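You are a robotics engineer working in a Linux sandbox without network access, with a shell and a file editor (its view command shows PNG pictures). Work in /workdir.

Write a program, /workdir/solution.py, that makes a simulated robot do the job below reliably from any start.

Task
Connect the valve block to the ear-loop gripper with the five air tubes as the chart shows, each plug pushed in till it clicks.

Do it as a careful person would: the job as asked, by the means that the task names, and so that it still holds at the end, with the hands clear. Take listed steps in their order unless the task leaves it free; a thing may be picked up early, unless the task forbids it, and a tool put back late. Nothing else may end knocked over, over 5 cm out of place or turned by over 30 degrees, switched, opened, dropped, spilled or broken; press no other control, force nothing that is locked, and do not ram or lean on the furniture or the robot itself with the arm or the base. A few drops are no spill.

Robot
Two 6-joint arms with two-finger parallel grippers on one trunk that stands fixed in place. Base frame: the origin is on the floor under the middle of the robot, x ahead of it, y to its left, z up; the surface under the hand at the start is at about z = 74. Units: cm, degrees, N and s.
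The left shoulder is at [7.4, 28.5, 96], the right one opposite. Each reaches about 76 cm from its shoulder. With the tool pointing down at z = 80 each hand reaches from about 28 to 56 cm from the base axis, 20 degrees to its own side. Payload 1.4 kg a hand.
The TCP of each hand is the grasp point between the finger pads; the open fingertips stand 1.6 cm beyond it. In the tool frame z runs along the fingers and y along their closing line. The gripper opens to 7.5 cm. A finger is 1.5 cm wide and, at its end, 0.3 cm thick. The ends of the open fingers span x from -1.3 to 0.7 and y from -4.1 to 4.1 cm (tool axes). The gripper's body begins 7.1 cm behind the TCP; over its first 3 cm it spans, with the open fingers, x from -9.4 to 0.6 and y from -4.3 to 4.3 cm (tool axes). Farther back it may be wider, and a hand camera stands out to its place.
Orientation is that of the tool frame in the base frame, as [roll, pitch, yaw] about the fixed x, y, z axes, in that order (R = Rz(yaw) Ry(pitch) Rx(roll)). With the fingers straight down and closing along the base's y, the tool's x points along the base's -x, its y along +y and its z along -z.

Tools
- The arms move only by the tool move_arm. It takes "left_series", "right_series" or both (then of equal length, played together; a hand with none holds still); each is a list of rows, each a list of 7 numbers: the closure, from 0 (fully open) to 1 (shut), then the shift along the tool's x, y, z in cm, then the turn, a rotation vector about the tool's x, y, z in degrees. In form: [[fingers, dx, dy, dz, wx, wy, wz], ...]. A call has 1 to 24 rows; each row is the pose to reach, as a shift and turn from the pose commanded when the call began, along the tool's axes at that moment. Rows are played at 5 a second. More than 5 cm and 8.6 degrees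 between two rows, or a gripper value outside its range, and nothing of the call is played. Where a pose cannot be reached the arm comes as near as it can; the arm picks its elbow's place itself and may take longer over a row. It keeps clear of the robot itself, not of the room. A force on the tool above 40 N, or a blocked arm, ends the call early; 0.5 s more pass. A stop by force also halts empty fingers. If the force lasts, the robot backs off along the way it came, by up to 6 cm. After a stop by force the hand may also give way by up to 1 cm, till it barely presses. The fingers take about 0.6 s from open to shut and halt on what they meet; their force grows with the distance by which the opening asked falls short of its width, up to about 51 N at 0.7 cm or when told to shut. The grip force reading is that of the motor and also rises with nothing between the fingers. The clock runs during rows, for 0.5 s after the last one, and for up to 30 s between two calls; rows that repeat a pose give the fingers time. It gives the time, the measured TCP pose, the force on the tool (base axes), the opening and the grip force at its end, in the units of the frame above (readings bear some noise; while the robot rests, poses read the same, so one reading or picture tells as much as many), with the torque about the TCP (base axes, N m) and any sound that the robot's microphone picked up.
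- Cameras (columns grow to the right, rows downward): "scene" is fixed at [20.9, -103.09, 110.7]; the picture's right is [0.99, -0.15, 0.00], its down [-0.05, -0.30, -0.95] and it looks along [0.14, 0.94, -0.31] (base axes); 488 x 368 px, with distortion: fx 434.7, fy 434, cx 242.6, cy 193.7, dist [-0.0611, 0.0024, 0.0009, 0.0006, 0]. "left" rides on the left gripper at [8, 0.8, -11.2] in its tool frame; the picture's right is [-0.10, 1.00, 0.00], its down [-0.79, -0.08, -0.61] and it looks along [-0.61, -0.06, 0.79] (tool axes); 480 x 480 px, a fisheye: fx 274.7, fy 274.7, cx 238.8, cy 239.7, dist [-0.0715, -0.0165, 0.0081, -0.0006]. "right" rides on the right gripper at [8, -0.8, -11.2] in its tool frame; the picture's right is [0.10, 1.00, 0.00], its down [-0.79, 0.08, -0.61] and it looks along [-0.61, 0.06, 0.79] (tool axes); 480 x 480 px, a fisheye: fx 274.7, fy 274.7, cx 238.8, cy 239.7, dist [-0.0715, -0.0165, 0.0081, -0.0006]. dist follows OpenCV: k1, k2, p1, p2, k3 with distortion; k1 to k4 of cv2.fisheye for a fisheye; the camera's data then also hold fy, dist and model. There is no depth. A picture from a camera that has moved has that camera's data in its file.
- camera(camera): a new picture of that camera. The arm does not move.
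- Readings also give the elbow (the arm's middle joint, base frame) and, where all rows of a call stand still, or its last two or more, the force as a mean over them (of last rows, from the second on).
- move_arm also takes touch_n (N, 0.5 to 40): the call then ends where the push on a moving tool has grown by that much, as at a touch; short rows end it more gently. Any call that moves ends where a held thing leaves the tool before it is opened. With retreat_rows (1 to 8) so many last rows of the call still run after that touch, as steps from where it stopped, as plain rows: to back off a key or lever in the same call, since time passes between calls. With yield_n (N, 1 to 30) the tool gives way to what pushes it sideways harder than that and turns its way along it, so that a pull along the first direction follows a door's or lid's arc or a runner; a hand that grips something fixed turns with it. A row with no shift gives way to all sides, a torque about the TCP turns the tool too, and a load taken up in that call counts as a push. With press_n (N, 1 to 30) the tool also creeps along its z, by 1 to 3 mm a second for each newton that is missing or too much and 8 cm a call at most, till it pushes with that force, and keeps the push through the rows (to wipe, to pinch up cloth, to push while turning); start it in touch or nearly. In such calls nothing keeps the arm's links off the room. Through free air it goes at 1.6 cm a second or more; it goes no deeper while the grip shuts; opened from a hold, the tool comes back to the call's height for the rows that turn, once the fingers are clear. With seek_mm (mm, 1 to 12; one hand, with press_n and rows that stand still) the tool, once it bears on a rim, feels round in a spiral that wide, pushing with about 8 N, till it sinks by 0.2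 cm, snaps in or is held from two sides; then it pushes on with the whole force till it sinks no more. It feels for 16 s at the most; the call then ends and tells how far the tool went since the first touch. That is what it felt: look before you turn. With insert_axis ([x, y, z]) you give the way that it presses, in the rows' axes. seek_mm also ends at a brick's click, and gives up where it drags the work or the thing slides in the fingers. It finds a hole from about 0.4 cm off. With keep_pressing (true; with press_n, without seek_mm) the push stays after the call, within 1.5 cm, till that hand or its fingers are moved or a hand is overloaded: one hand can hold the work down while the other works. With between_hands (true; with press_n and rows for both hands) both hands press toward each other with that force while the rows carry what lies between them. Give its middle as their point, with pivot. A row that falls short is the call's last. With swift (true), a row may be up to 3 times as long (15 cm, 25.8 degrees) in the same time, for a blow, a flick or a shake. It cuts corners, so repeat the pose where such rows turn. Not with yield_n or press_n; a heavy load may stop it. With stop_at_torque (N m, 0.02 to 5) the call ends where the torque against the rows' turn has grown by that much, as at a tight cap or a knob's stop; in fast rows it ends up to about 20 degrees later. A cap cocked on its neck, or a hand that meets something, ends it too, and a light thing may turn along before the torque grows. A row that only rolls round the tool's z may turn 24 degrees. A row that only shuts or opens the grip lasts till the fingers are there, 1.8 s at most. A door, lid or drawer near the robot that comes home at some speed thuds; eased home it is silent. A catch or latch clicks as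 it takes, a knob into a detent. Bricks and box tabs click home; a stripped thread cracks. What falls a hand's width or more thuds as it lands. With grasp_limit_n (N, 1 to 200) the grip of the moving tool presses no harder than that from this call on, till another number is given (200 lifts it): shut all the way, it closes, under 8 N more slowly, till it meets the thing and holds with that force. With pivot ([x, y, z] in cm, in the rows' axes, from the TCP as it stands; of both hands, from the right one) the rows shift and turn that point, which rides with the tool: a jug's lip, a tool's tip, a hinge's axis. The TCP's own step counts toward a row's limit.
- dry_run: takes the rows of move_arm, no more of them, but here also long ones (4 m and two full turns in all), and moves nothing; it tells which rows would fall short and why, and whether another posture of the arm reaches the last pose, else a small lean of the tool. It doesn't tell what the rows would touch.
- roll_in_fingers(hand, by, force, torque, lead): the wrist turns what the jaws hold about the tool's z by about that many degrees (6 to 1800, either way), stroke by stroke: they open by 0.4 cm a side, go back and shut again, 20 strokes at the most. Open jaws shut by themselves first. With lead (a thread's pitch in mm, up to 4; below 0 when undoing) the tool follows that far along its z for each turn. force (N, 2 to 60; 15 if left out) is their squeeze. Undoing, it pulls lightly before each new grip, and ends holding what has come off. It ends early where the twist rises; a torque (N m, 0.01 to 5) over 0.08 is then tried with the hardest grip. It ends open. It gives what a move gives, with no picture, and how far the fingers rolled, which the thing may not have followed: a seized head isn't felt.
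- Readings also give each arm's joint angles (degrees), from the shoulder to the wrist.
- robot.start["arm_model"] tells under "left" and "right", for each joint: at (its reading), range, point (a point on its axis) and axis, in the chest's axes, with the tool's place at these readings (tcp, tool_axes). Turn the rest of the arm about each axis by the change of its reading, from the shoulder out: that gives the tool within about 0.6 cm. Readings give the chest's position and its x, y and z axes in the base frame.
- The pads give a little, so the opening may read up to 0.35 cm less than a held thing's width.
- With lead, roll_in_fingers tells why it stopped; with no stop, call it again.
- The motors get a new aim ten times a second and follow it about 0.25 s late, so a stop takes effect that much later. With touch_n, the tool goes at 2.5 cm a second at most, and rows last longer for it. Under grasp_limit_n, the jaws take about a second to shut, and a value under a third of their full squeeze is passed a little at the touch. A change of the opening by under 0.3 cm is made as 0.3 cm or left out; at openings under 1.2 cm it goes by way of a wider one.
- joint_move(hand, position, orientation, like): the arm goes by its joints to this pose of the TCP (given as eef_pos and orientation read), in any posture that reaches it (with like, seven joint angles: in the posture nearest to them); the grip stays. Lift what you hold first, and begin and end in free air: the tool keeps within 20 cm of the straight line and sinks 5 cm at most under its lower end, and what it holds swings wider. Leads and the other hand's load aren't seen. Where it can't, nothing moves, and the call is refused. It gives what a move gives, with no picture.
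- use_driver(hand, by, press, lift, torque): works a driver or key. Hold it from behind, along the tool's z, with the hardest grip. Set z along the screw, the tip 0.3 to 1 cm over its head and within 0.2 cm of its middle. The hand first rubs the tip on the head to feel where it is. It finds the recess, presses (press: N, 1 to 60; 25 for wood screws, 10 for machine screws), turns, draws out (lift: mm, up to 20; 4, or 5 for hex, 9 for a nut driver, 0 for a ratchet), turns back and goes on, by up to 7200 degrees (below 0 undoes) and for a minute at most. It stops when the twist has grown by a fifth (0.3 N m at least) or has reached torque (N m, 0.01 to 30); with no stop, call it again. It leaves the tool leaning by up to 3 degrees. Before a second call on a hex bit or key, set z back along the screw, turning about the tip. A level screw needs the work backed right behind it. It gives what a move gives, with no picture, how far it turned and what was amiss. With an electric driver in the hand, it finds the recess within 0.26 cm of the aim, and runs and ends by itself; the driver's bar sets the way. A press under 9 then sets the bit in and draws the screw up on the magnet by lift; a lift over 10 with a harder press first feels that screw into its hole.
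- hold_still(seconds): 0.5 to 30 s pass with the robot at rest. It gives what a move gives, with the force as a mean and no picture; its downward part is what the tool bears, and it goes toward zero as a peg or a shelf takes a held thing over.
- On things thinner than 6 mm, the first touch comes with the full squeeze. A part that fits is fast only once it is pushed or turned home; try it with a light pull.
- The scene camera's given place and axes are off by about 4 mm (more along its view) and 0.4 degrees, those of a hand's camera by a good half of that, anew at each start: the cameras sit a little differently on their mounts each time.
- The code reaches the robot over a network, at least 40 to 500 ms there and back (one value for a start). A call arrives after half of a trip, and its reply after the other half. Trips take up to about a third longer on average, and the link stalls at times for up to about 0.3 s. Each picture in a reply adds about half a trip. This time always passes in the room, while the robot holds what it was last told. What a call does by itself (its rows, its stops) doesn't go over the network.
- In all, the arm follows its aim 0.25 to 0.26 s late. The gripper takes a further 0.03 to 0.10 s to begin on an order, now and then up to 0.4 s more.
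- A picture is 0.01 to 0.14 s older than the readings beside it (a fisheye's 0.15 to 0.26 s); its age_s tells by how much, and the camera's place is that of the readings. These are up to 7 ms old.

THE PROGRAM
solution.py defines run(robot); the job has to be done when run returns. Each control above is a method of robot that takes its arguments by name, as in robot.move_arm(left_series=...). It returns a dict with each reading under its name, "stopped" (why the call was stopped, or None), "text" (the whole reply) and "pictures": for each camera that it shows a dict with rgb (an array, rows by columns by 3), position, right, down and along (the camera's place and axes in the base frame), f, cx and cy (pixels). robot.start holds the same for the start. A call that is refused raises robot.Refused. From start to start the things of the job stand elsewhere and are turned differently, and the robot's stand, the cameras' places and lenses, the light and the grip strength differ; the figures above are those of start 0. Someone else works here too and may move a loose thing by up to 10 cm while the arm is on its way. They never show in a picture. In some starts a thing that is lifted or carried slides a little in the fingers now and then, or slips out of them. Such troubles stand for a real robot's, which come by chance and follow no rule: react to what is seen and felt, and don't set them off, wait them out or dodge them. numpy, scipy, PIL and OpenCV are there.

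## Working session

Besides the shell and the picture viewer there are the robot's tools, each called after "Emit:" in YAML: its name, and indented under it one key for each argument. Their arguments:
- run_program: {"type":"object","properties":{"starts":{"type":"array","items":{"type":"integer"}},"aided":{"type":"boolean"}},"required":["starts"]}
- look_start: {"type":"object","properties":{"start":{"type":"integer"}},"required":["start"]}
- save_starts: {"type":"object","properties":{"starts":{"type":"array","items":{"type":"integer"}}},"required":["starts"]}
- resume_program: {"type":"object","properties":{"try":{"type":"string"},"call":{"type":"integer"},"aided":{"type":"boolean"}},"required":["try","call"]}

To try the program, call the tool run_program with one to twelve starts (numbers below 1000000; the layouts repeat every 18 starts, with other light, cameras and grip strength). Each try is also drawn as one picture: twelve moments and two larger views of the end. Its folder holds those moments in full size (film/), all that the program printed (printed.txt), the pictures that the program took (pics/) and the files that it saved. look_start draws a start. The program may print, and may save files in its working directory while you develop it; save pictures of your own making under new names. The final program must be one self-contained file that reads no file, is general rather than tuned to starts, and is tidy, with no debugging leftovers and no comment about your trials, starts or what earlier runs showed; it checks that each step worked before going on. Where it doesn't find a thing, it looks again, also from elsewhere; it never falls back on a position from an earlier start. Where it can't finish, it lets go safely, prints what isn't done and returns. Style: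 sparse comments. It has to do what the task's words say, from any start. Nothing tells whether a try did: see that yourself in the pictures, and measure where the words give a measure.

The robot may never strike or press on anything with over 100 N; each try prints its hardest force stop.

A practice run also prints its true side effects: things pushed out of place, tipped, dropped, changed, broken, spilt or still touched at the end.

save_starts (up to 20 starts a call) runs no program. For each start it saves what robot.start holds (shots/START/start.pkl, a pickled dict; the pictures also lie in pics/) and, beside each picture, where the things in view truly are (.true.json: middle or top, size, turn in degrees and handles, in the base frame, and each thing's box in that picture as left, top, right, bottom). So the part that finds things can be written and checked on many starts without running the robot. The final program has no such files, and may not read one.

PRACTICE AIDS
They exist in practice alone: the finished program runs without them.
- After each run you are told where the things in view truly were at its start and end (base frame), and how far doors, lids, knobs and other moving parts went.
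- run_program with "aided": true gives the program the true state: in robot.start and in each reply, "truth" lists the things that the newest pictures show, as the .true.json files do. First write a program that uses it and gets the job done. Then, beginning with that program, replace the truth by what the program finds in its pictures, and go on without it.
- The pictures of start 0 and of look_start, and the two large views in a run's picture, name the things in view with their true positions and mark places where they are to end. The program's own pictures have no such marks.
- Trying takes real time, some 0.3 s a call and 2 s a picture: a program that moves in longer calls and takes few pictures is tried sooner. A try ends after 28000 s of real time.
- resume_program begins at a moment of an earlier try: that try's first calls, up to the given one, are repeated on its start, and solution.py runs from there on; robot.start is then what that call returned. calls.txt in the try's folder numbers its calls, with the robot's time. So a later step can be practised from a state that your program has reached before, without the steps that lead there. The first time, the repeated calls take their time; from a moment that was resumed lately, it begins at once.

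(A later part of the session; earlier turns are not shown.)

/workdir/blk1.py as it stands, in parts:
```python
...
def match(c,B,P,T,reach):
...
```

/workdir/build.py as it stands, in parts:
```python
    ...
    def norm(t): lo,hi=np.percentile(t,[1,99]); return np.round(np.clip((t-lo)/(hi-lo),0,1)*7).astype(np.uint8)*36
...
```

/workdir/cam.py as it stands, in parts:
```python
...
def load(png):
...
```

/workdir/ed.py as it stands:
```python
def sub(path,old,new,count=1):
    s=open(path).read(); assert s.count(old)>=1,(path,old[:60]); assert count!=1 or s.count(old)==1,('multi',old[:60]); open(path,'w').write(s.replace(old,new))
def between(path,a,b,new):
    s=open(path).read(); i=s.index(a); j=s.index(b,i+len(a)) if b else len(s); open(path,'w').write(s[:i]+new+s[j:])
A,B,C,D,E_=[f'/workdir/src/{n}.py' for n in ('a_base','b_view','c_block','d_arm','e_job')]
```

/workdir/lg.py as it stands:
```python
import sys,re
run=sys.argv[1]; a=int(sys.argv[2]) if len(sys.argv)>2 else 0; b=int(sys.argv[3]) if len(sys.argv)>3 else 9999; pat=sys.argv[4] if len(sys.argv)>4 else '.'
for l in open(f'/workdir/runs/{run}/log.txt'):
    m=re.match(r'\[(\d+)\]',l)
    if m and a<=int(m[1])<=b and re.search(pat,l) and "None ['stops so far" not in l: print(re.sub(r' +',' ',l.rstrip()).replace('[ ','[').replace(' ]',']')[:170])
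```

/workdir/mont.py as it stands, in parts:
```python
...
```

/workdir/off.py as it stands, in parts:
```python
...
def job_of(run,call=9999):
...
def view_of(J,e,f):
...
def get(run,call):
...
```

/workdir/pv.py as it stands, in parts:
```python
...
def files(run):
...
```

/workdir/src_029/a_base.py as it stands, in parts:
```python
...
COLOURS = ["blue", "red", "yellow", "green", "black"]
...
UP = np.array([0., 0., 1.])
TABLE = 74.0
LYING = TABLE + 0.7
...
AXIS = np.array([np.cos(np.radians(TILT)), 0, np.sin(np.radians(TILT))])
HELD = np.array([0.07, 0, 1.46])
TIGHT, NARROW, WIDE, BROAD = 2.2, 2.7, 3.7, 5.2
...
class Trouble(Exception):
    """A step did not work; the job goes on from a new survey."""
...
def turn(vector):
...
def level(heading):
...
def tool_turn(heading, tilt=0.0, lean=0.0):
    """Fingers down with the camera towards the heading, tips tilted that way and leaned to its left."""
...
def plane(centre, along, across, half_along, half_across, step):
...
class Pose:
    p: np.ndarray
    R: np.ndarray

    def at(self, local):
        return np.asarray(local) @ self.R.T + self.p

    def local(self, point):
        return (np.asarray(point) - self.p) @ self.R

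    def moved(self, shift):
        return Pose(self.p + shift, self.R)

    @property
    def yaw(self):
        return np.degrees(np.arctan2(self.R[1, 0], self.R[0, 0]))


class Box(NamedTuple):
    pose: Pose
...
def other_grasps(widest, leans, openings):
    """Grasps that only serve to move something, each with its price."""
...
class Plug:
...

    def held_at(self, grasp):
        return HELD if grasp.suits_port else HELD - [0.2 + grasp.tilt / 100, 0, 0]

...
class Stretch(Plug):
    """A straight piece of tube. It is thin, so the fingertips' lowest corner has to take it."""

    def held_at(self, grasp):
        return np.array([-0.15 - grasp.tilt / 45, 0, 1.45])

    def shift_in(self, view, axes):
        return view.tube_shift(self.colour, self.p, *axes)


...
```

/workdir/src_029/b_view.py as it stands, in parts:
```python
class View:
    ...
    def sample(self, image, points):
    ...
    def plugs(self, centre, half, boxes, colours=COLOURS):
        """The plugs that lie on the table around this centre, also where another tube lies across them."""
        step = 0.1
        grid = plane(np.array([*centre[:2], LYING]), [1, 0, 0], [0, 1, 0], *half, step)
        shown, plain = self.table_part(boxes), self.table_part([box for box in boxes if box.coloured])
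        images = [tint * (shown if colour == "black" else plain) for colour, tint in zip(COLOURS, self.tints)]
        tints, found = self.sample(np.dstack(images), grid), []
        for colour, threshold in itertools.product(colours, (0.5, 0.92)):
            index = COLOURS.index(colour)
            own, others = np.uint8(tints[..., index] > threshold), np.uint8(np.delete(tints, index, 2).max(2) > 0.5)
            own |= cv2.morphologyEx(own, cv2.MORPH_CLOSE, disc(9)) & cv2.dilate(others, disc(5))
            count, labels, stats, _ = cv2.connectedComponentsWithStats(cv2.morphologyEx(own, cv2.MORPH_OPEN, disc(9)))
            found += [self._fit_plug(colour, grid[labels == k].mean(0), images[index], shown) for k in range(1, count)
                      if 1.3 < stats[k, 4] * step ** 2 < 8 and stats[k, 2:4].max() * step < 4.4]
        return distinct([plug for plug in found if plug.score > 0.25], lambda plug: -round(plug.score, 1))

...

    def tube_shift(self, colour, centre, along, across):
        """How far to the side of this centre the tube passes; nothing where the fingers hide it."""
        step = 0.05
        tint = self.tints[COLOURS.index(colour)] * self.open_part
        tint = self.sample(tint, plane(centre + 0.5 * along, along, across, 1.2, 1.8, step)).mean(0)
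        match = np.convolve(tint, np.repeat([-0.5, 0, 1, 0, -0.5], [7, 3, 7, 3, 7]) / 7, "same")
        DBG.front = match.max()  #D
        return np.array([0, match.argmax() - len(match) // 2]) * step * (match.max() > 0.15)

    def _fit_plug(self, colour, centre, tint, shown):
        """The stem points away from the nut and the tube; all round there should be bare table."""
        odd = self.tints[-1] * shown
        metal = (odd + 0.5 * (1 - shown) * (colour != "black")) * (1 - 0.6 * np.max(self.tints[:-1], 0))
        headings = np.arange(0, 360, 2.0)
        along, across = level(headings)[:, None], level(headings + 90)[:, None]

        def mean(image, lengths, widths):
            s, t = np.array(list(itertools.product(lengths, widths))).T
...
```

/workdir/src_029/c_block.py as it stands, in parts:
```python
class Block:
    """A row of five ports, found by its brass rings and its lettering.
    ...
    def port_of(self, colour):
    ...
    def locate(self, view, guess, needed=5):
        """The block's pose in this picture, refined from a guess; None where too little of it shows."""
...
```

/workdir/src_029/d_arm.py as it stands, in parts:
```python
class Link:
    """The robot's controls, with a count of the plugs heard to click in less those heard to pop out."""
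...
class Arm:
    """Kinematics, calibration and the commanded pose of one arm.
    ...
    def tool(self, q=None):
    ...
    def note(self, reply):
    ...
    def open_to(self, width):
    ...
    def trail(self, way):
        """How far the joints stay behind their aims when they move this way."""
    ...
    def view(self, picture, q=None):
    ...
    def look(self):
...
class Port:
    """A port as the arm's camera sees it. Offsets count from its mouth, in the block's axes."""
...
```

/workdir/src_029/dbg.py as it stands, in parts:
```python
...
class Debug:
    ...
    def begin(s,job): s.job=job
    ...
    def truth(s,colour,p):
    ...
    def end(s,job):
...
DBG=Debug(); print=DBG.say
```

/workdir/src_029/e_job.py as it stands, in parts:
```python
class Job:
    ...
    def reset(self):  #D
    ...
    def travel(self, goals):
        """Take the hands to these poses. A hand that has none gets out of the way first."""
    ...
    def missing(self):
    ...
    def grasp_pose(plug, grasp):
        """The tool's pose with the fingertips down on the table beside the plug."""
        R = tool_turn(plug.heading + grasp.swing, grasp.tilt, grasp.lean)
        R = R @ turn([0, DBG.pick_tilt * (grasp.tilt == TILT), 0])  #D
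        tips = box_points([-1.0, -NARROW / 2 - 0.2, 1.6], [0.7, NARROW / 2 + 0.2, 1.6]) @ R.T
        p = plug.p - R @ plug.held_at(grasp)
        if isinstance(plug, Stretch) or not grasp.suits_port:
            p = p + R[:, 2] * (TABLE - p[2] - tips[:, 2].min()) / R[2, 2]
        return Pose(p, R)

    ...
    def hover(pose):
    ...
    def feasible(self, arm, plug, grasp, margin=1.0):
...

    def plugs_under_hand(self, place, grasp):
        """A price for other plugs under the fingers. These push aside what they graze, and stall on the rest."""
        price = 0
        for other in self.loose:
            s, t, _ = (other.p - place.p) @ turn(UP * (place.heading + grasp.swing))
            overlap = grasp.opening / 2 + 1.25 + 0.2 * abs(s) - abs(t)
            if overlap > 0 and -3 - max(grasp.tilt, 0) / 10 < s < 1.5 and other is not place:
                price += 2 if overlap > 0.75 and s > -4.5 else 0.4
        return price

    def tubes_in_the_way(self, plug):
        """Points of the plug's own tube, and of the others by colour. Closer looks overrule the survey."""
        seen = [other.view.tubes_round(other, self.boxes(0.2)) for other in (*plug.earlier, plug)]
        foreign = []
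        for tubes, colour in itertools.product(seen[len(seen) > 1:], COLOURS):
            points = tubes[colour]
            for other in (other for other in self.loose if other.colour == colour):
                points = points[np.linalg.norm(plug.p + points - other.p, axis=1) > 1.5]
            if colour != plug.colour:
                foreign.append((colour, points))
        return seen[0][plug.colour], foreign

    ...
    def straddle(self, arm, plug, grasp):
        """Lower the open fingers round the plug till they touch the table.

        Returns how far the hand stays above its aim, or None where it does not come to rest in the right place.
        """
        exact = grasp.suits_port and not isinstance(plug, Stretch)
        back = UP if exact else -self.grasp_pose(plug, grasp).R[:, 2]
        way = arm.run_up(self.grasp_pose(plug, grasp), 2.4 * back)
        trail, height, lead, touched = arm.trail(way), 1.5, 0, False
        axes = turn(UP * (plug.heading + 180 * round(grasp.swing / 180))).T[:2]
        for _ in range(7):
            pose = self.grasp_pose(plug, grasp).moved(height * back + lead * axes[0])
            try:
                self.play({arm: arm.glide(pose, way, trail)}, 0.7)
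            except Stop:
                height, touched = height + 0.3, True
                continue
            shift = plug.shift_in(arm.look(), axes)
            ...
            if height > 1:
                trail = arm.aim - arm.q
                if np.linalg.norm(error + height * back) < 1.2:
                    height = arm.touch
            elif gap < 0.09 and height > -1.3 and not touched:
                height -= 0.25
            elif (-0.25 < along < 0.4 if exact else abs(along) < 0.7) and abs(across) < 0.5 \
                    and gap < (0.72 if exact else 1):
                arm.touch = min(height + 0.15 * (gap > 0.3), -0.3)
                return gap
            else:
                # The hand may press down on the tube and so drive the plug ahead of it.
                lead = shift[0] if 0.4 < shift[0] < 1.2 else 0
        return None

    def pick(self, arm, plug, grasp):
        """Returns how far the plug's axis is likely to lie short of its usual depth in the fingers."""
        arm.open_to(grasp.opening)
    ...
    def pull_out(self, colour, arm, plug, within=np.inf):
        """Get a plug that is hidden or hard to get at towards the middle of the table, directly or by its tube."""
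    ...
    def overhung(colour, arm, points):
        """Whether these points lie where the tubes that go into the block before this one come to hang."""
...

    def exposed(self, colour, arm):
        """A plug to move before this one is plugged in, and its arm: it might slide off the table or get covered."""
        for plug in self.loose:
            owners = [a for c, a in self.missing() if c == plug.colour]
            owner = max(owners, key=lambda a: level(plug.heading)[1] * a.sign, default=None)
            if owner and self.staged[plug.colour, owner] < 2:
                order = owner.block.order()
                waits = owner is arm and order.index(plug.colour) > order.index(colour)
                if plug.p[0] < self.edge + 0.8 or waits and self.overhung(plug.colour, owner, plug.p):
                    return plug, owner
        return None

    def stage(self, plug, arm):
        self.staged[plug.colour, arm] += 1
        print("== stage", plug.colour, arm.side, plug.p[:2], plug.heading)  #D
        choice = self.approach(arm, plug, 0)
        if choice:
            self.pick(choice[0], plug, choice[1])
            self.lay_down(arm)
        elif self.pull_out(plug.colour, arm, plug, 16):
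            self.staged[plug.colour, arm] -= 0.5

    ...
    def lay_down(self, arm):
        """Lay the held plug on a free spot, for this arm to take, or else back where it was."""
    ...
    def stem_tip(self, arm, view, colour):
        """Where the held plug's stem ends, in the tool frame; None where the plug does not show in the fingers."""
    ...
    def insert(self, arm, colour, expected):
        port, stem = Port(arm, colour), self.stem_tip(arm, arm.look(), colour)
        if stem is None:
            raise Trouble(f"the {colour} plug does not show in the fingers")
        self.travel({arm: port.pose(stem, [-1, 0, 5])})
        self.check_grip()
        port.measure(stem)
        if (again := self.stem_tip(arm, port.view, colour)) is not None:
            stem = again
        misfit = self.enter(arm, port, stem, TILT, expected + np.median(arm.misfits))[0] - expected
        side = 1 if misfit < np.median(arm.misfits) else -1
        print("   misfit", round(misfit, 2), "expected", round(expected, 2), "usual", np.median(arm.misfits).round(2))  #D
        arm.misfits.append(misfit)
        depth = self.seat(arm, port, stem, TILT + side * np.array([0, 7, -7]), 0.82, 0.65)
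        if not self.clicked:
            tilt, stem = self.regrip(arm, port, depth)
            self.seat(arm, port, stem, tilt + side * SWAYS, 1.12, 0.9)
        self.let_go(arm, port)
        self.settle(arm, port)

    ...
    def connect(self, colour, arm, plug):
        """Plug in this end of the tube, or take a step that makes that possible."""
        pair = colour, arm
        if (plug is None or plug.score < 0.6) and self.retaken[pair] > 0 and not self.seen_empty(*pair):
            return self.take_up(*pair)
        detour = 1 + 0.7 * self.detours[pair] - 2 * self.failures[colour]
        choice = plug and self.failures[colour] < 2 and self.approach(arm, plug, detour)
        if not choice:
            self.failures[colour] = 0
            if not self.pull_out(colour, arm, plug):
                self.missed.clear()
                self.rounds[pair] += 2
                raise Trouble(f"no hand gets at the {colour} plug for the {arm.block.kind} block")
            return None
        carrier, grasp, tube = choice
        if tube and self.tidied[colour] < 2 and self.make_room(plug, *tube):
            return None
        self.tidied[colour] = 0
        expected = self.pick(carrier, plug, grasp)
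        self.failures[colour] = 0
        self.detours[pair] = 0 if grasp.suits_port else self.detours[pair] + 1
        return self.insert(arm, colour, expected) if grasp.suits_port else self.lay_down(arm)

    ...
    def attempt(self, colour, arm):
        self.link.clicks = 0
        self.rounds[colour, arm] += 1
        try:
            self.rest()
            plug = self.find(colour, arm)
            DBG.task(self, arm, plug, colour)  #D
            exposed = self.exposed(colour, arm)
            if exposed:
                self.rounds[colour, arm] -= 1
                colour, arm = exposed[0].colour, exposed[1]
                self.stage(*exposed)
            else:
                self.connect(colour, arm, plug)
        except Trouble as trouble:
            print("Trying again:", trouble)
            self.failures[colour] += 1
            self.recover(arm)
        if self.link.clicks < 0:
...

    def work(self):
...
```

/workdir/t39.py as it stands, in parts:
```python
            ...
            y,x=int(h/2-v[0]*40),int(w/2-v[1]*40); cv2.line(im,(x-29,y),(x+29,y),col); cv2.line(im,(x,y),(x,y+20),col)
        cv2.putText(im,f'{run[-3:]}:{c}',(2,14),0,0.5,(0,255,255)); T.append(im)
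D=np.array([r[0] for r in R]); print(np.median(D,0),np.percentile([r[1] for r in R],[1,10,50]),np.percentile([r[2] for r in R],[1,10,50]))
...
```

View /workdir/v/a.png

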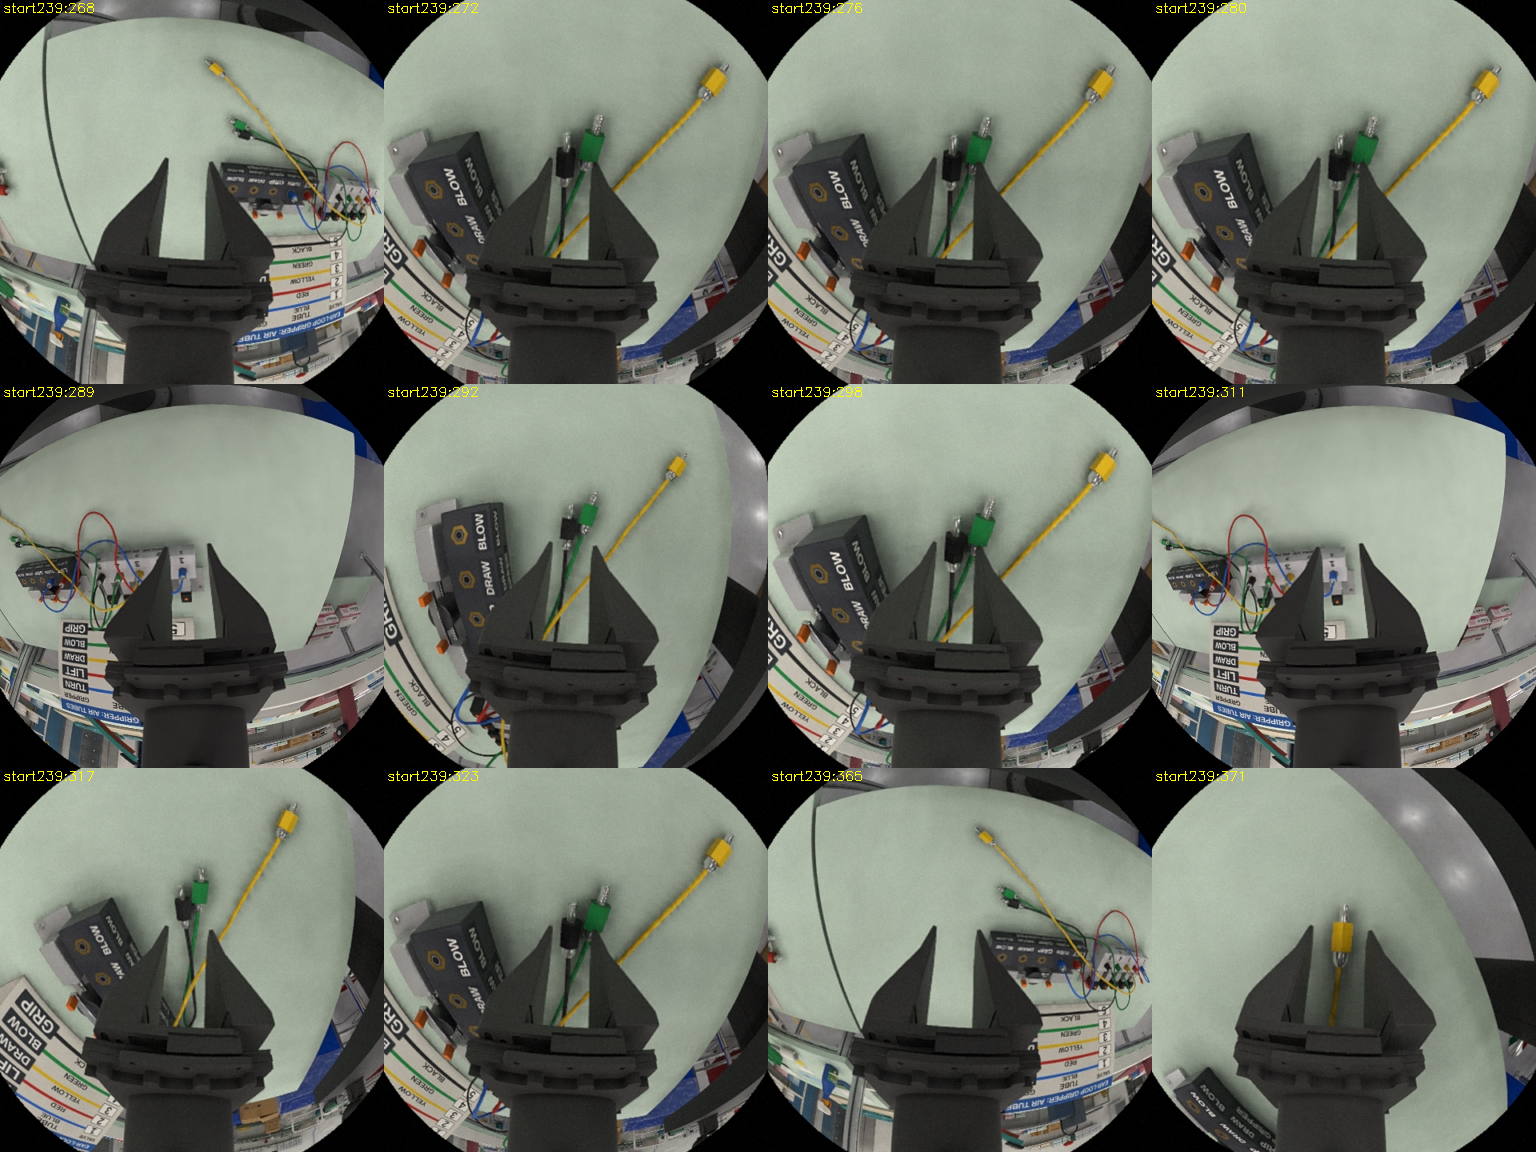

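```bash
cd /workdir; cat > e23.py <<'E'
from ed import *
between(E_,'''    def plugs_under_hand(''','''    def tubes_in_the_way''','''    def plugs_under_hand(self, place, grasp):
        """A price for other plugs under the fingers. These push aside what they graze; the rest they hit or clamp."""
        price = 0
        for other in self.loose:
            s, t, _ = (other.p - place.p) @ turn(UP * (place.heading + grasp.swing))
            overlap = grasp.opening / 2 + 1.25 + 0.2 * abs(s) - abs(t)
            if overlap > 0 and -3.2 - max(grasp.tilt, 0) / 9 < s < 2.6 and other is not place:
                squarely = overlap > 0.75 and s > -4.5 or abs(t) < grasp.opening / 2 + 0.3
                price += 2 + 3 * grasp.suits_port if squarely else 0.4 * (s < 1.5)
        return price

''')
sub(B,'''    def tube_shift(self''','''    def holds_another(self, colour):
        """Whether a plug of another colour is caught farther back between the fingers."""
        gap = self.tool.at(plane(HELD - 5 * AXIS, AXIS, [0, 1, 0], 3, 0.4, 0.1))
        tints = [self.sample(tint, gap).mean(1) for other, tint in zip(COLOURS[:-1], self.tints) if other != colour]
        DBG.other = max(np.convolve(tint, np.ones(12) / 12).max() for tint in tints)  #D
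        return max(np.convolve(tint, np.ones(12) / 12).max() for tint in tints) > 0.6

    def tube_shift(self''')
E
python3 e23.py; python3 build.py >/dev/null; cat > t41.py <<'E'
from off import *
import re
from pv import files
out=[]
for run in sorted(os.listdir('runs')):
    if not run.startswith(('027','030','026')): continue
    F={e[1]:(e,f) for e,f in files(run)}; prev=-9
    for l in open(f'runs/{run}/log.txt'):
        m=re.match(r'\[(\d+)\] == (?:stage )?(\w+)',l)
        if m: colour=m[2]; first=True
        m=re.match(r'\[(\d+)\]\s+held (.*)',l)
        if m and first and int(m[1]) in F and 'back' not in l:
            first=False
            c=int(m[1]); J=job_of(run,c); arm,view=view_of(J,*F[c]); view.holds_another(colour); out.append((round(float(DBG.other),2),run,c,colour))
            if run=='030_start203' and colour=='black' and arm.side=='right':
                e=F[c][0]; arm,view=view_of(J,e,'runs/029_start203/pics/421_right.png'); view.holds_another('black'); print('caught',DBG.other)
print(len(out),sorted(out)[-10:])
E
python3 t41.py
```

```text
caught 0.3189759229620297
248 [(0.35, '027_start127', 26, 'black'), (0.35, '027_start129', 50, 'green'), (0.35, '027_start129', 202, 'blue'), (0.35, '030_start203', 112, 'green'), (0.38, '027_start139', 184, 'red'), (0.44, '030_start239', 110, 'green'), (0.45, '030_start217', 80, 'yellow'), (0.52, '027_start127', 88, 'yellow'), (0.69, '027_start142', 305, 'black'), (0.75, '027_start126', 79, 'black')]
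```

```bash
cd /workdir; cat > t42.py <<'E'
from off import *
from pv import files
T=[]
def show(view,name):
    g=view.tool.at(plane(HELD-4*AXIS,AXIS,[0,1,0],6,2,0.03)); rgb=view.sample(view.rgb,g)
    im=np.uint8(255*(np.clip(rgb,0,255)/255)**0.6)[::-1,:,::-1].copy(); cv2.putText(im,name,(2,14),0,0.45,(0,255,255)); T.append(im)
    c=view.sample(view.rgb,view.tool.at(plane(HELD-5*AXIS,AXIS,[0,1,0],3,0.3,0.5))).mean(1); print(name,np.int32(c).tolist())
run='030_start203'
F={e[1]:(e,f) for e,f in files(run)}
import re
c=[int(re.match(r'\[(\d+)',l)[1]) for l in open(f'runs/{run}/log.txt') if re.match(r'\[\d+\]\s+held',l)][-6]
J=job_of(run,c)
for k in (421,423,427): show(view_of(J,F[c][0],f'runs/029_start203/pics/{k}_right.png')[1],f'caught {k}')
for run,c in (('027_start126',79),('027_start142',305),('027_start127',88),('030_start217',80),('030_start239',110),('027_start139',184),('030_start203',112)):
    show(get(run,c)[2],f'{run[-3:]}:{c}')
cv2.imwrite('v/a.png',np.hstack(T))
E
python3 t42.py | cut -c1-260
```

```text
caught 421 [[41, 41, 42], [64, 64, 65], [72, 72, 73], [33, 36, 34], [21, 27, 24], [11, 29, 16], [13, 32, 19], [14, 35, 21], [16, 36, 22], [62, 70, 66], [76, 82, 80], [132, 142, 138], [139, 153, 147]]
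caught 423 [[24, 24, 24], [48, 54, 51], [52, 58, 54], [129, 130, 132], [20, 23, 21], [23, 32, 25], [20, 31, 23], [19, 30, 22], [20, 29, 21], [74, 75, 73], [32, 33, 36], [114, 117, 115], [140, 141, 144]]
caught 427 [[25, 26, 25], [44, 48, 44], [47, 52, 48], [78, 80, 83], [24, 33, 26], [22, 34, 25], [14, 24, 17], [16, 23, 17], [24, 32, 26], [88, 90, 90], [111, 113, 110], [134, 136, 139], [74, 76, 80]]
126:79 [[19, 19, 20], [37, 38, 39], [69, 72, 76], [70, 73, 76], [76, 85, 79], [114, 103, 53], [115, 106, 54], [121, 113, 64], [89, 103, 99], [98, 112, 108], [110, 125, 122], [115, 131, 128], [120, 134, 132]]
142:305 [[21, 19, 17], [68, 68, 64], [78, 79, 74], [135, 140, 114], [138, 146, 121], [129, 138, 117], [146, 126, 51], [122, 109, 44], [97, 94, 56], [107, 115, 106], [111, 119, 110], [110, 120, 106], [122, 132, 117]]
127:88 [[22, 22, 21], [36, 36, 36], [46, 46, 45], [73, 76, 71], [69, 85, 100], [52, 71, 92], [55, 70, 84], [57, 66, 69], [77, 83, 72], [88, 94, 83], [98, 105, 90], [108, 113, 95], [100, 108, 101]]
217:80 [[28, 29, 30], [55, 56, 58], [56, 57, 59], [127, 137, 132], [67, 92, 128], [59, 80, 104], [55, 74, 94], [69, 76, 74], [89, 97, 85], [104, 113, 98], [108, 117, 103], [109, 118, 105], [105, 117, 114]]
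239:110 [[14, 13, 13], [17, 15, 14], [63, 61, 59], [61, 60, 57], [91, 101, 88], [104, 67, 57], [99, 67, 57], [97, 64, 53], [82, 86, 73], [88, 98, 85], [98, 109, 94], [106, 117, 103], [110, 117, 106]]
139:184 [[46, 48, 48], [51, 55, 54], [64, 59, 49], [92, 93, 58], [84, 94, 85], [86, 99, 91], [100, 117, 110], [127, 147, 138], [128, 149, 140], [126, 146, 137], [130, 151, 142], [130, 150, 140], [128, 149, 140]]
203:112 [[15, 15, 16], [41, 40, 42], [63, 65, 65], [88, 92, 86], [90, 104, 98], [89, 95, 87], [94, 71, 63], [99, 74, 65], [97, 74, 66], [89, 103, 96], [96, 112, 105], [107, 125, 117], [120, 132, 128]]
```

View /workdir/v/a.png

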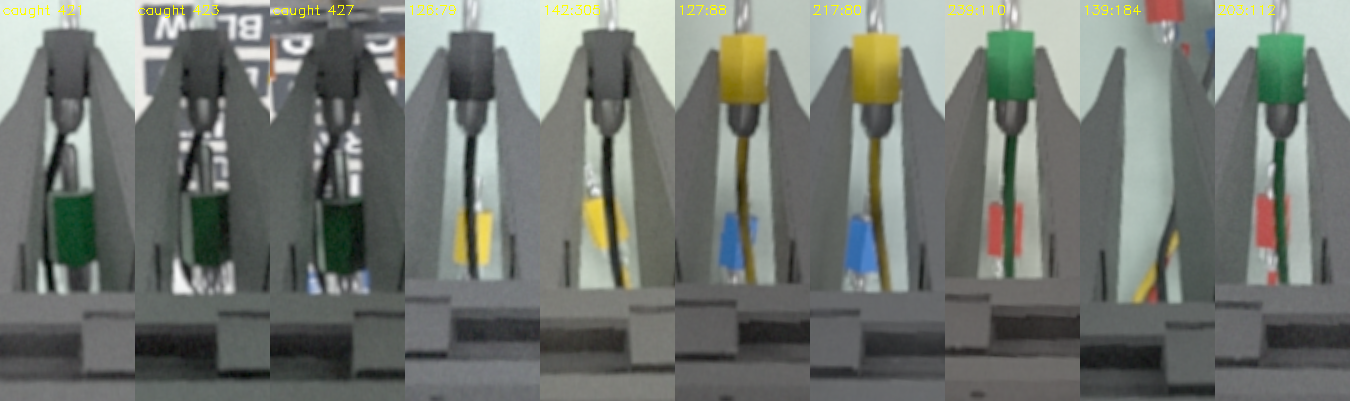

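```bash
cd /workdir; cat > e24.py <<'E'
from ed import *
between(B,'''    def holds_another(''','''    def tube_shift''','''    def holds_another(self):
        """Whether a second plug is caught farther back between the fingers. It shuts out the light there."""
        gap = self.sample(self.grey, self.tool.at(plane(HELD - 5 * AXIS, AXIS, [0, 1, 0], 3, 0.7, 0.1)))
        light = np.percentile(gap, 75, axis=1)
        DBG.other = np.convolve(light, np.ones(12) / 12, "valid").min() / np.percentile(self.grey[:180], 60)  #D
        return np.convolve(light, np.ones(12) / 12, "valid").min() < 0.25 * np.percentile(self.grey[:180], 60)

''')
E
python3 e24.py; python3 build.py >/dev/null; sed -i "s/holds_another(colour)/holds_another()/; s/holds_another('black')/holds_another()/; s/sorted(out)\[-10:\]/sorted(out)[:10]/" t41.py; python3 t41.py
```

```text
caught 0.0694190118298016
248 [(0.17, '030_start239', 65, 'black'), (0.17, '030_start239', 110, 'green'), (0.18, '030_start239', 136, 'yellow'), (0.18, '030_start239', 162, 'red'), (0.18, '030_start239', 188, 'blue'), (0.18, '030_start257', 302, 'black'), (0.18, '030_start257', 354, 'green'), (0.19, '027_start131', 202, 'red'), (0.19, '027_start131', 409, 'black'), (0.19, '030_start257', 214, 'red')]
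```

```bash
cd /workdir; sed -i 's/plane(HELD - 5 \* AXIS, AXIS, \[0, 1, 0\], 3, 0.7, 0.1)/plane(HELD - 4.4 * AXIS, AXIS, [0, 1, 0], 2, 0.7, 0.1)/' src/b_view.py; python3 build.py >/dev/null; python3 t41.py
```

```text
caught 0.0694190118298016
248 [(0.23, '026_start114', 375, 'green'), (0.27, '026_start114', 294, 'black'), (0.34, '027_start131', 361, 'green'), (0.4, '026_start114', 333, 'yellow'), (0.51, '030_start221', 327, 'black'), (0.52, '030_start217', 177, 'red'), (0.55, '027_start127', 88, 'yellow'), (0.56, '030_start214', 63, 'black'), (0.57, '027_start127', 177, 'red'), (0.59, '027_start129', 50, 'green')]
```

```bash
cd /workdir; cat > e25.py <<'E'
from ed import *
between(B,'''        light = np.percentile(gap, 75, axis=1)''','''    def tube_shift''','''        light = np.convolve(np.percentile(gap, 75, axis=1), np.ones(12) / 12, "valid")
        return light.min() < 0.2 * np.percentile(self.grey[:180], 60)

''')
sub(E_,'''        port, stem = Port(arm, colour), self.stem_tip(arm, arm.look(), colour)
        if stem is None:
            raise Trouble(f"the {colour} plug does not show in the fingers")
''','''        port, view = Port(arm, colour), arm.look()
        stem = self.stem_tip(arm, view, colour)
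        if stem is None or view.holds_another():
            raise Trouble(f"the fingers do not hold just the {colour} plug")
''')
between(E_,'''    def exposed(''','''    def stage(''','''    def to_move_first(self, colour, arm, target):
        """A plug that might slide off the table or get covered, or that crowds the target; and the arm it is for."""
        awkward = target and (self.failures[colour] or (colour, arm) in self.laid)
        for plug in self.loose:
            owners = [a for c, a in self.missing() if c == plug.colour]
            owner = max(owners, key=lambda a: level(plug.heading)[1] * a.sign, default=None)
            if owner and self.staged[plug.colour, owner] < 2:
                order = owner.block.order()
                waits = owner is arm and order.index(plug.colour) > order.index(colour)
                if plug.p[0] < self.edge + 0.8 or waits and self.overhung(plug.colour, owner, plug.p):
                    return plug, owner
                if awkward and plug.colour != colour and self.crowds(plug, target):
                    self.failures[colour] = 0
                    return plug, owner
        return None

    @staticmethod
    def crowds(plug, target):
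        s, t, _ = (plug.p - target.p) @ turn(UP * target.heading)
        return -3 < s < 3.5 and abs(t) < 2.8

''')
sub(E_,'''            exposed = self.exposed(colour, arm)
            if exposed:
                self.rounds[colour, arm] -= 1
                colour, arm = exposed[0].colour, exposed[1]
                self.stage(*exposed)
''','''            first = self.to_move_first(colour, arm, plug)
            if first:
                self.rounds[colour, arm] -= 1
                colour, arm = first[0].colour, first[1]
                self.stage(*first)
''')
sub(E_,'''        for other in self.loose:
            cost += 8 * (other is not plug) * np.all(np.abs(grid - other.p) < [4.5, 8, 2], axis=2)
''','''        for other in (other for other in self.loose if other is not plug):
            cost += 8 * np.all(np.abs(grid - other.p) < [4.5, 8, 2], axis=2)
            if np.linalg.norm(other.p - plug.p) < 7:
                # Away from a neighbour, not across it: their tubes may be twisted together.
                aside = level(plug.heading + 90) * np.sign((other.p - plug.p) @ level(plug.heading + 90))
                cost += 8 * ((grid - plug.p) @ aside > -2)
''')
sub(E_,'''        trail, height, lead, touched = arm.trail(way), 1.5, 0, False
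''','''        trail, height, lead, touched, stalls = arm.trail(way), 1.5, 0, False, 0
''')
sub(E_,'''                lead = shift[0] if 0.4 < shift[0] < 1.2 else 0
''','''                lead = shift[0] if 0.4 < shift[0] < 1.2 else 0
                stalls += gap > 1 and max(abs(along), abs(across)) < 0.4
                if stalls == 2:
                    break
''')
E
python3 e25.py; python3 build.py >/dev/null; grep -n "stalls\|^            else:$" src/e_job.py | head; sed -n 1,3p runs/029_start203/calls.txt; grep -c . runs/029_start203/calls.txt; awk '$1>=360 && $1<=405' runs/029_start203/calls.txt | tr '\n' ';'
```

```text
287:        trail, height, lead, touched, stalls = arm.trail(way), 1.5, 0, False, 0
314:            else:
317:                stalls += gap > 1 and max(abs(along), abs(across)) < 0.4
318:                if stalls == 2:
832:            else:
1 1.4 s move_arm
2 1.5 s camera
3 2.1 s camera
588
360 491.1 s move_arm;361 494.2 s move_arm;362 496.0 s move_arm;363 497.2 s move_arm;364 497.3 s camera;365 497.8 s camera;366 501.8 s move_arm;367 501.9 s camera;368 504.3 s move_arm;369 504.4 s camera;370 506.7 s move_arm;371 506.8 s camera;372 509.1 s move_arm;373 509.2 s camera;374 511.0 s move_arm;375 512.2 s move_arm;376 512.5 s camera;377 517.1 s move_arm;378 517.2 s camera;379 519.6 s move_arm;380 519.7 s camera;381 523.0 s move_arm;382 523.1 s camera;383 526.4 s move_arm;384 528.1 s move_arm;385 530.3 s move_arm;386 530.4 s camera;387 532.1 s move_arm;388 533.7 s move_arm;389 533.8 s camera;390 536.2 s move_arm;391 538.0 s move_arm;392 539.2 s move_arm;393 539.3 s camera;394 539.8 s camera;395 543.1 s move_arm;396 543.2 s camera;397 545.6 s move_arm;398 545.7 s camera;399 548.1 s move_arm;400 548.2 s camera;401 549.9 s move_arm;402 551.1 s move_arm;403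 551.4 s camera;404 555.8 s move_arm;405 555.9 s camera;
```

```bash
cd /workdir; cat > res2.py <<'E'
# usage: res2.py DEBUGRUN missing1,missing2 [extra.py] : calibration from DEBUGRUN, pose from robot.start; missing like black:right
import sys,pickle,base64,subprocess
run=sys.argv[1]; missing=[tuple(m.split(':')) for m in sys.argv[2].split(',')]
L=pickle.load(open(f'/workdir/runs/{run}/log.pkl','rb'))
S=[e for e in L if e[0]=='state'][-1]
code=f'''
def restore(robot):
    d=pickle.loads(base64.b64decode({base64.b64encode(S[2])!r}))
    job=Job.__new__(Job); job.link=Link(robot); job.arms=[]
    for side,kind,s in zip(("left","right"),("valve","gripper"),d["arms"]):
        a=Arm.__new__(Arm); a.link,a.side,a.block,a.sign=job.link,side,Block(kind),1 if side=="left" else -1
        for k,v in s.items():
            if k not in ("home","mount","block"): setattr(a,k,v)
        a.home,a.mount,a.block.pose=Pose(*s["home"]),Pose(*s["mount"]),Pose(*s["block"]); a.sightings=[]
        a.note(robot.start); a.aim=a.q+a.sag; a.open_to(NARROW); job.arms.append(a)
    arms=job.arms
    job.reset(); job.arms=arms; job.seated={{(c,s) for c in COLOURS for s in ("left","right")}}-set({missing!r})
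    job.prepare=lambda:None
    return job
def run(robot):
    job=restore(robot); DBG.begin(job)
    try: body(job)
    except Trouble as t: print("Stopped:",t)
    finally: DBG.end(job)
def body(job): job.work()
'''
open('/workdir/_res.py','w').write(code)
subprocess.run(['python3','/workdir/build.py','_res.py']+sys.argv[3:],cwd='/workdir')
E
python3 res2.py 030_start203 black:right,yellow:right,green:right; awk '$1>=322 && $1<=334' runs/029_start203/calls.txt | tr '\n' ';'
```

```text
98807 6434
322 434.4 s move_arm;323 435.9 s move_arm;324 437.1 s move_arm;325 440.2 s move_arm;326 442.0 s move_arm;327 443.2 s move_arm;328 443.3 s camera;329 443.8 s camera;330 447.3 s move_arm;331 447.4 s camera;332 450.0 s move_arm;333 450.1 s camera;334 452.7 s move_arm;
```

Emit:
resume_program:
  try: "029_start203"
  call: 363
  aided: true

```text
start 203: the program ran to its end; ended at 650 s after 111 calls; force stops 0; side effects: none; picture: runs/031_start203/film.png
truly, at the start (base frame, cm): blue air tube middle [30.0, 7.5, 74.3]; blue plug middle [32.6, 36.2, 74.7], turned -5.0 degrees; blue plug middle [27.4, -21.2, 74.7], turned -5.0 degrees; red air tube middle [36.7, -6.9, 74.3]; red plug middle [37.0, 21.9, 74.7], turned -1.0 degrees; red plug middle [36.4, -35.7, 74.7], turned -1.0 degrees; yellow air tube middle [25.5, -7.1, 74.3]; yellow plug middle [25.4, 21.6, 74.7], turned 0.0 degrees; yellow plug middle [25.6, -36.0, 74.7], turned 0.0 degrees; green air tube middle [43.1, -3.1, 74.3]; green plug middle [45.6, 25.6, 74.7], turned -4.0 degrees; green plug middle [40.8, -31.6, 74.7], turned 1.0 degrees; black air tube middle [42.4, 4.1, 74.4]; black plug middle [41.8, 32.9, 74.7], turned 0.0 degrees; black plug middle [43.3, -24.5, 74.7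], turned 9.0 degrees
truly, at the end (base frame, cm): blue air tube middle [47.4, 2.2, 80.5]; blue plug middle [49.5, 18.9, 78.7], turned 30.0 degrees; blue plug middle [49.5, -12.3, 78.7], turned 153.0 degrees; red air tube middle [44.8, 2.4, 79.2]; red plug middle [49.5, 14.7, 78.7], turned 31.0 degrees; red plug middle [49.5, -8.1, 78.7], turned 157.0 degrees; yellow air tube middle [49.3, -5.9, 83.5]; yellow plug middle [49.5, 10.5, 78.7], turned 30.0 degrees; yellow plug middle [49.5, -20.7, 78.7], turned 151.0 degrees; green air tube middle [47.3, -8.7, 81.6]; green plug middle [49.5, 6.3, 78.7], turned 30.0 degrees; green plug middle [49.5, -24.9, 78.7], turned 179.0 degrees; black air tube middle [49.3, -7.1, 80.0]; black plug middle [49.5, 2.1, 78.7], turned 29.0 degrees; black plug middle [49.5, -16.5, 78.8], turned -164.0 degrees
[111] SUM seated 10 t=650.0 real=898
```

```bash
cd /workdir; python3 lg.py 031_start203 0 60 '==|choose|Trying|lay|width' | cut -c1-150; python3 - <<'E'
import cv2,numpy as np
ims=[]
for k,c in (('435_right',(130,20,370,260)),('440_right',(240,150,480,390)),('470_right',(240,90,480,330)),('473_right',(240,150,480,390)),('476_right',(240,120,480,360)),('479_right',(140,150,380,390))):
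    im=cv2.imread(f'/workdir/runs/029_start203/pics/{k}.png')[c[1]:c[3],c[0]:c[2]]; im=cv2.resize(im,None,fx=2,fy=2,interpolation=cv2.INTER_CUBIC); cv2.putText(im,k,(3,14),0,.5,(0,255,255)); ims.append(im)
cv2.imwrite('/workdir/v/a.png',np.vstack([np.hstack(ims[:3]),np.hstack(ims[3:])]))
E
```

```text
[3] == black right at [40.16 -39.69] 276.0 t=498.1 real=625
[3] choose right (0.0, 0.0, 0.0, 2.7) 1.06 (0.0, None) [5.0, 5.0, 5.0, 5.0, 5.0, 5.0, 5.0, 5.0, 5.0]
[5] choose right (0.0, 0.0, 0.0, 2.7) 1.06 (0.0, None) [5.0, 5.0, 5.0, 5.0, 5.0, 5.0, 5.0, 5.0, 5.0]
[10] width 1.36 [0.22 0.1 -0.19] (0, 0, 0) 2.7
[11] lay [33. -38.13 75.6] True
[20] == black right at [31.69 -38.26] 270.0 t=521.7 real=656
[20] choose right (0.0, 35.0, 0.0, 3.7) 0.0 (0.0, None) [0.0, 0.0, 0.0, 0.0, 0.0, 0.0, 0.0, 0.0, 0.0]
[22] choose right (0.0, 35.0, 0.0, 3.7) 0.0 (0.0, None) [0.0, 0.0, 0.0, 0.0, 0.0, 0.0, 0.0, 0.0, 0.0]
[27] width 1.43 [-0.58 0.05 -0.19] (0, 35.0, 0) 3.7
[46] == yellow right at [29.01 -29.24] 258.0 t=558.6 real=730
[46] choose right (0.0, 35.0, 0.0, 3.7) 0.0 (0.0, None) [0.0, 0.0, 0.0, 0.0, 0.0, 0.0, 0.0, 0.0, 0.0]
[48] choose right (0.0, 35.0, 0.0, 3.7) 0.0 (0.0, None) [0.0, 0.0, 0.0, 0.0, 0.0, 0.0, 0.0, 0.0, 0.0]
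[55] width 1.43 [-0.22 -0.04 -0.36] (0, 35.0, 0) 3.7
```

View /workdir/v/a.png

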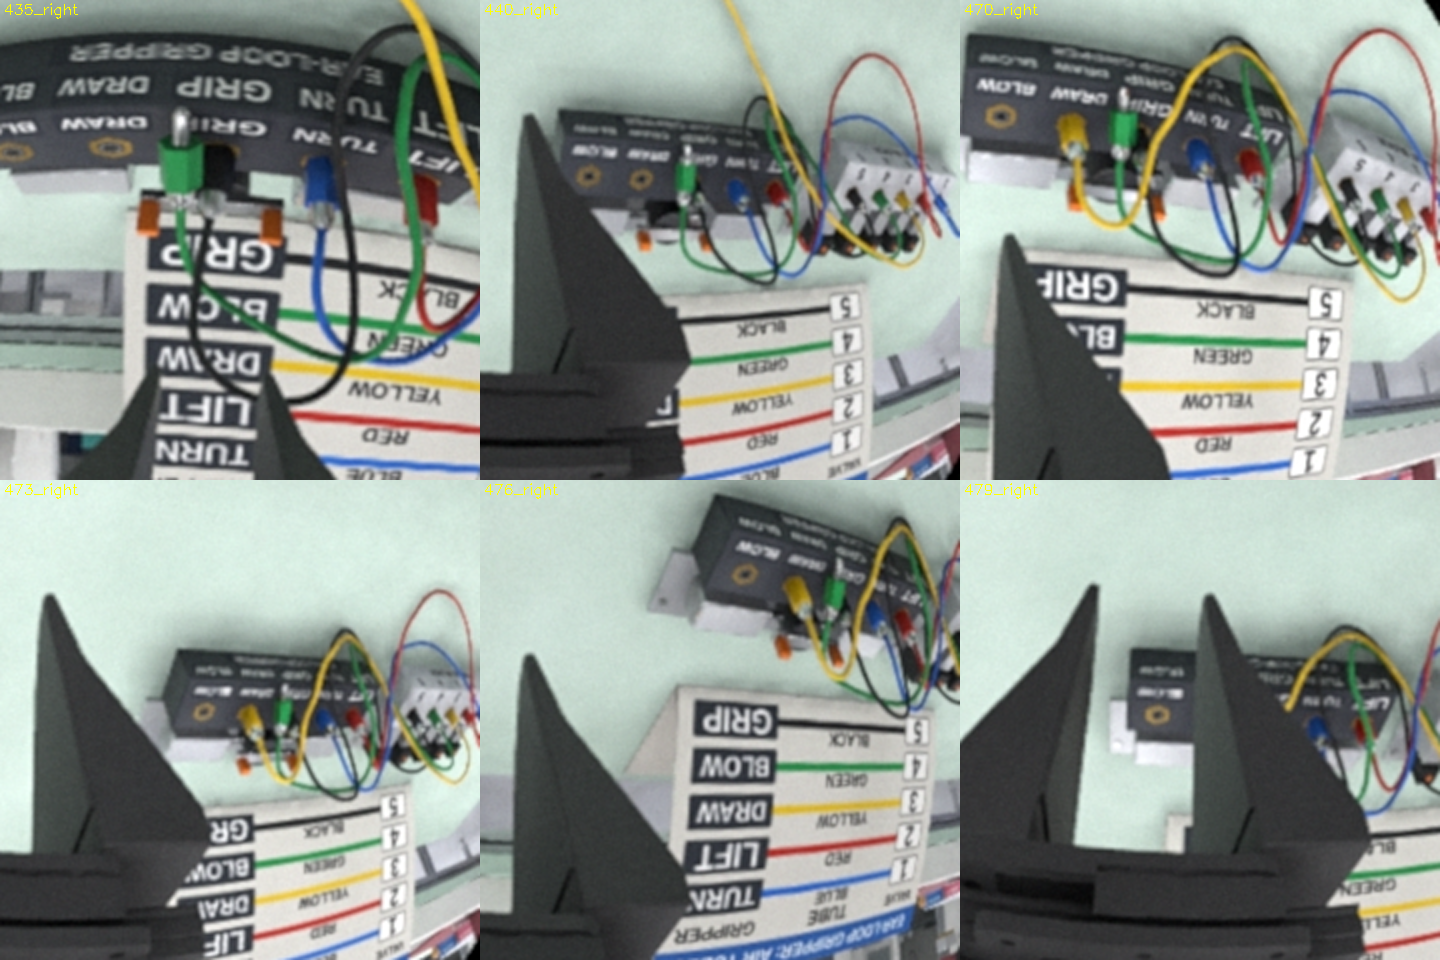

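```bash
cd /workdir; cat > t43.py <<'E'
import pickle,re,os,glob,numpy as np
n=0
for run in sorted(os.listdir('runs')):
    if not os.path.exists(f'runs/{run}/log.pkl') or int(run[:3])<14: continue
    L=pickle.load(open(f'runs/{run}/log.pkl','rb')); P=[e for e in L if e[0]=='pic' and len(e)>8 and e[8]]
    if not P: continue
    n+=1; lines=open(f'runs/{run}/log.txt').read().splitlines(); w=None
    for i,l in enumerate(lines):
        m=re.match(r'\[(\d+)\]\s+width (\S+)',l)
        if m: w=(int(m[1]),float(m[2]))
        m=re.match(r'\[(\d+)\] Trying again: .*?(blue|red|yellow|green|black).*(reads 0|slip|lost|no longer)',l)
        if m and w and w[1]>1.05:
            c=int(m[1]); nxt=[e for e in P if e[1]>c][:2]
            pos={tuple(t['centre']) for e in nxt for t in e[8] if t['name']==m[2]+' plug'}
            print(run,c,c-w[0],l[l.index(':')+2:][:45],sorted(pos))
print(n)
E
python3 t43.py
```

```text
022_start115 800 43 the grip on the green plug reads 0.0 cm [(49.5, -3.7, 78.7), (50.9, -35.4, 78.8)]
022_start116 214 80 the grip on the green plug reads 0.0 cm [(40.6, -32.8, 74.9), (58.7, 12.8, 77.9)]
027_start126 323 53 the grip on the red plug reads 0.0 cm [(43.6, -24.7, 75.4), (49.5, -0.3, 78.7)]
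027_start136 189 3 the grip on the blue plug reads 0.3 cm [(37.9, -26.9, 74.8), (49.5, 13.9, 78.7)]
027_start138 182 23 the grip on the red plug reads 0.2 cm [(29.1, -24.4, 74.8), (50.4, 17.0, 75.9)]
79
```

```bash
cd /workdir; cp -r src src_031; cat > e26.py <<'E'
from ed import *
sub(A,'''    def held_at(self, grasp):
        return HELD if''','''    @property
    def floor(self):
        return self.p[2] - LYING + TABLE

    def held_at(self, grasp):
        return HELD if''')
sub(A,'''has to take it."""

''','''has to take it."""

    floor = TABLE

''')
sub(E_,"p = p + R[:, 2] * (TABLE - p[2] - tips","p = p + R[:, 2] * (plug.floor - p[2] - tips")
sub(E_,'''                arm.touch = min(height + 0.15 * (gap > 0.3), -0.3)
''','''                if plug.floor < TABLE + 0.1:
                    arm.touch = min(height + 0.15 * (gap > 0.3), -0.3)
''')
s=open(B).read().replace('self._fit_plug(','self.fit_plug(').replace('def _fit_plug(','def fit_plug('); open(B,'w').write(s)
sub(E_,'''    @staticmethod
    def overhung(''','''    def find_on_block(self, arm, colour):
        """A loose plug on or over this arm's block: the place where its colour shows from three sides."""
        block, index, votes = arm.block, COLOURS.index(colour), 0
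        grid = np.mgrid[-9:8:0.2, -14:14:0.2, -2.4:5:0.2].reshape(3, 85, -1).transpose(1, 2, 0)
        for aside in (8, -8, 0):
            self.travel({arm: Pose(block.pose.at([-9, aside, 11]), tool_turn(block.pose.yaw + 180, -30))})
            view = arm.look()
            pose = block.locate(view, block.pose) or block.pose
            votes += view.sample(cv2.GaussianBlur(view.tints[index], (0, 0), 4), pose.at(grid)) / 3
        if (colour, arm.side) in self.seated:
            votes *= np.linalg.norm(grid - block.port_of(colour) - UP, axis=2) > 2.5
        centre = pose.at(grid[votes > votes.max() - 0.05].mean(0))
        print("   on block", arm.side, votes.max(), centre, DBG.truth(colour, centre))  #D
        return view.fit_plug(colour, centre, view.tints[index], view.open_part) if votes.max() > 0.6 else None

    def take_down(self, colour, arm):
        """Lay a plug that has landed on a block on the table. A black one does not show there."""
        for carrier in sorted(self.arms, key=lambda other: other is not arm) if colour != "black" else ():
            plug = self.find_on_block(carrier, colour)
            for _, grasp in other_grasps(45, [0], [NARROW]) if plug else ():
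                if grasp.tilt < 0 and self.feasible(carrier, replace(plug, p=plug.p + 4 * UP), grasp):
                    print("   take down", plug.heading, grasp)  #D
                    self.travel({carrier: self.hover(self.grasp_pose(plug, grasp))})
                    self.pick(carrier, plug, grasp)
                    self.lay_down(arm)
                    return True
        return False

    @staticmethod
    def overhung(''')
sub(E_,'''            if not self.pull_out(colour, arm, plug):
''','''            if not (plug is None and self.take_down(colour, arm) or self.pull_out(colour, arm, plug)):
''')
E
python3 e26.py; python3 res2.py 030_start203 green:right; awk '$1>=408 && $1<=425' runs/029_start203/calls.txt | tr '\n' ';'
```

```text
100786 6434
408 562.0 s move_arm;409 562.1 s camera;410 565.5 s move_arm;411 567.3 s move_arm;412 567.4 s camera;413 569.1 s move_arm;414 570.7 s move_arm;415 570.8 s camera;416 573.1 s move_arm;417 575.2 s move_arm;418 576.6 s move_arm;419 576.7 s camera;420 577.1 s camera;421 578.7 s move_arm;422 578.8 s camera;423 579.2 s camera;424 581.4 s move_arm;425 581.5 s camera;
```

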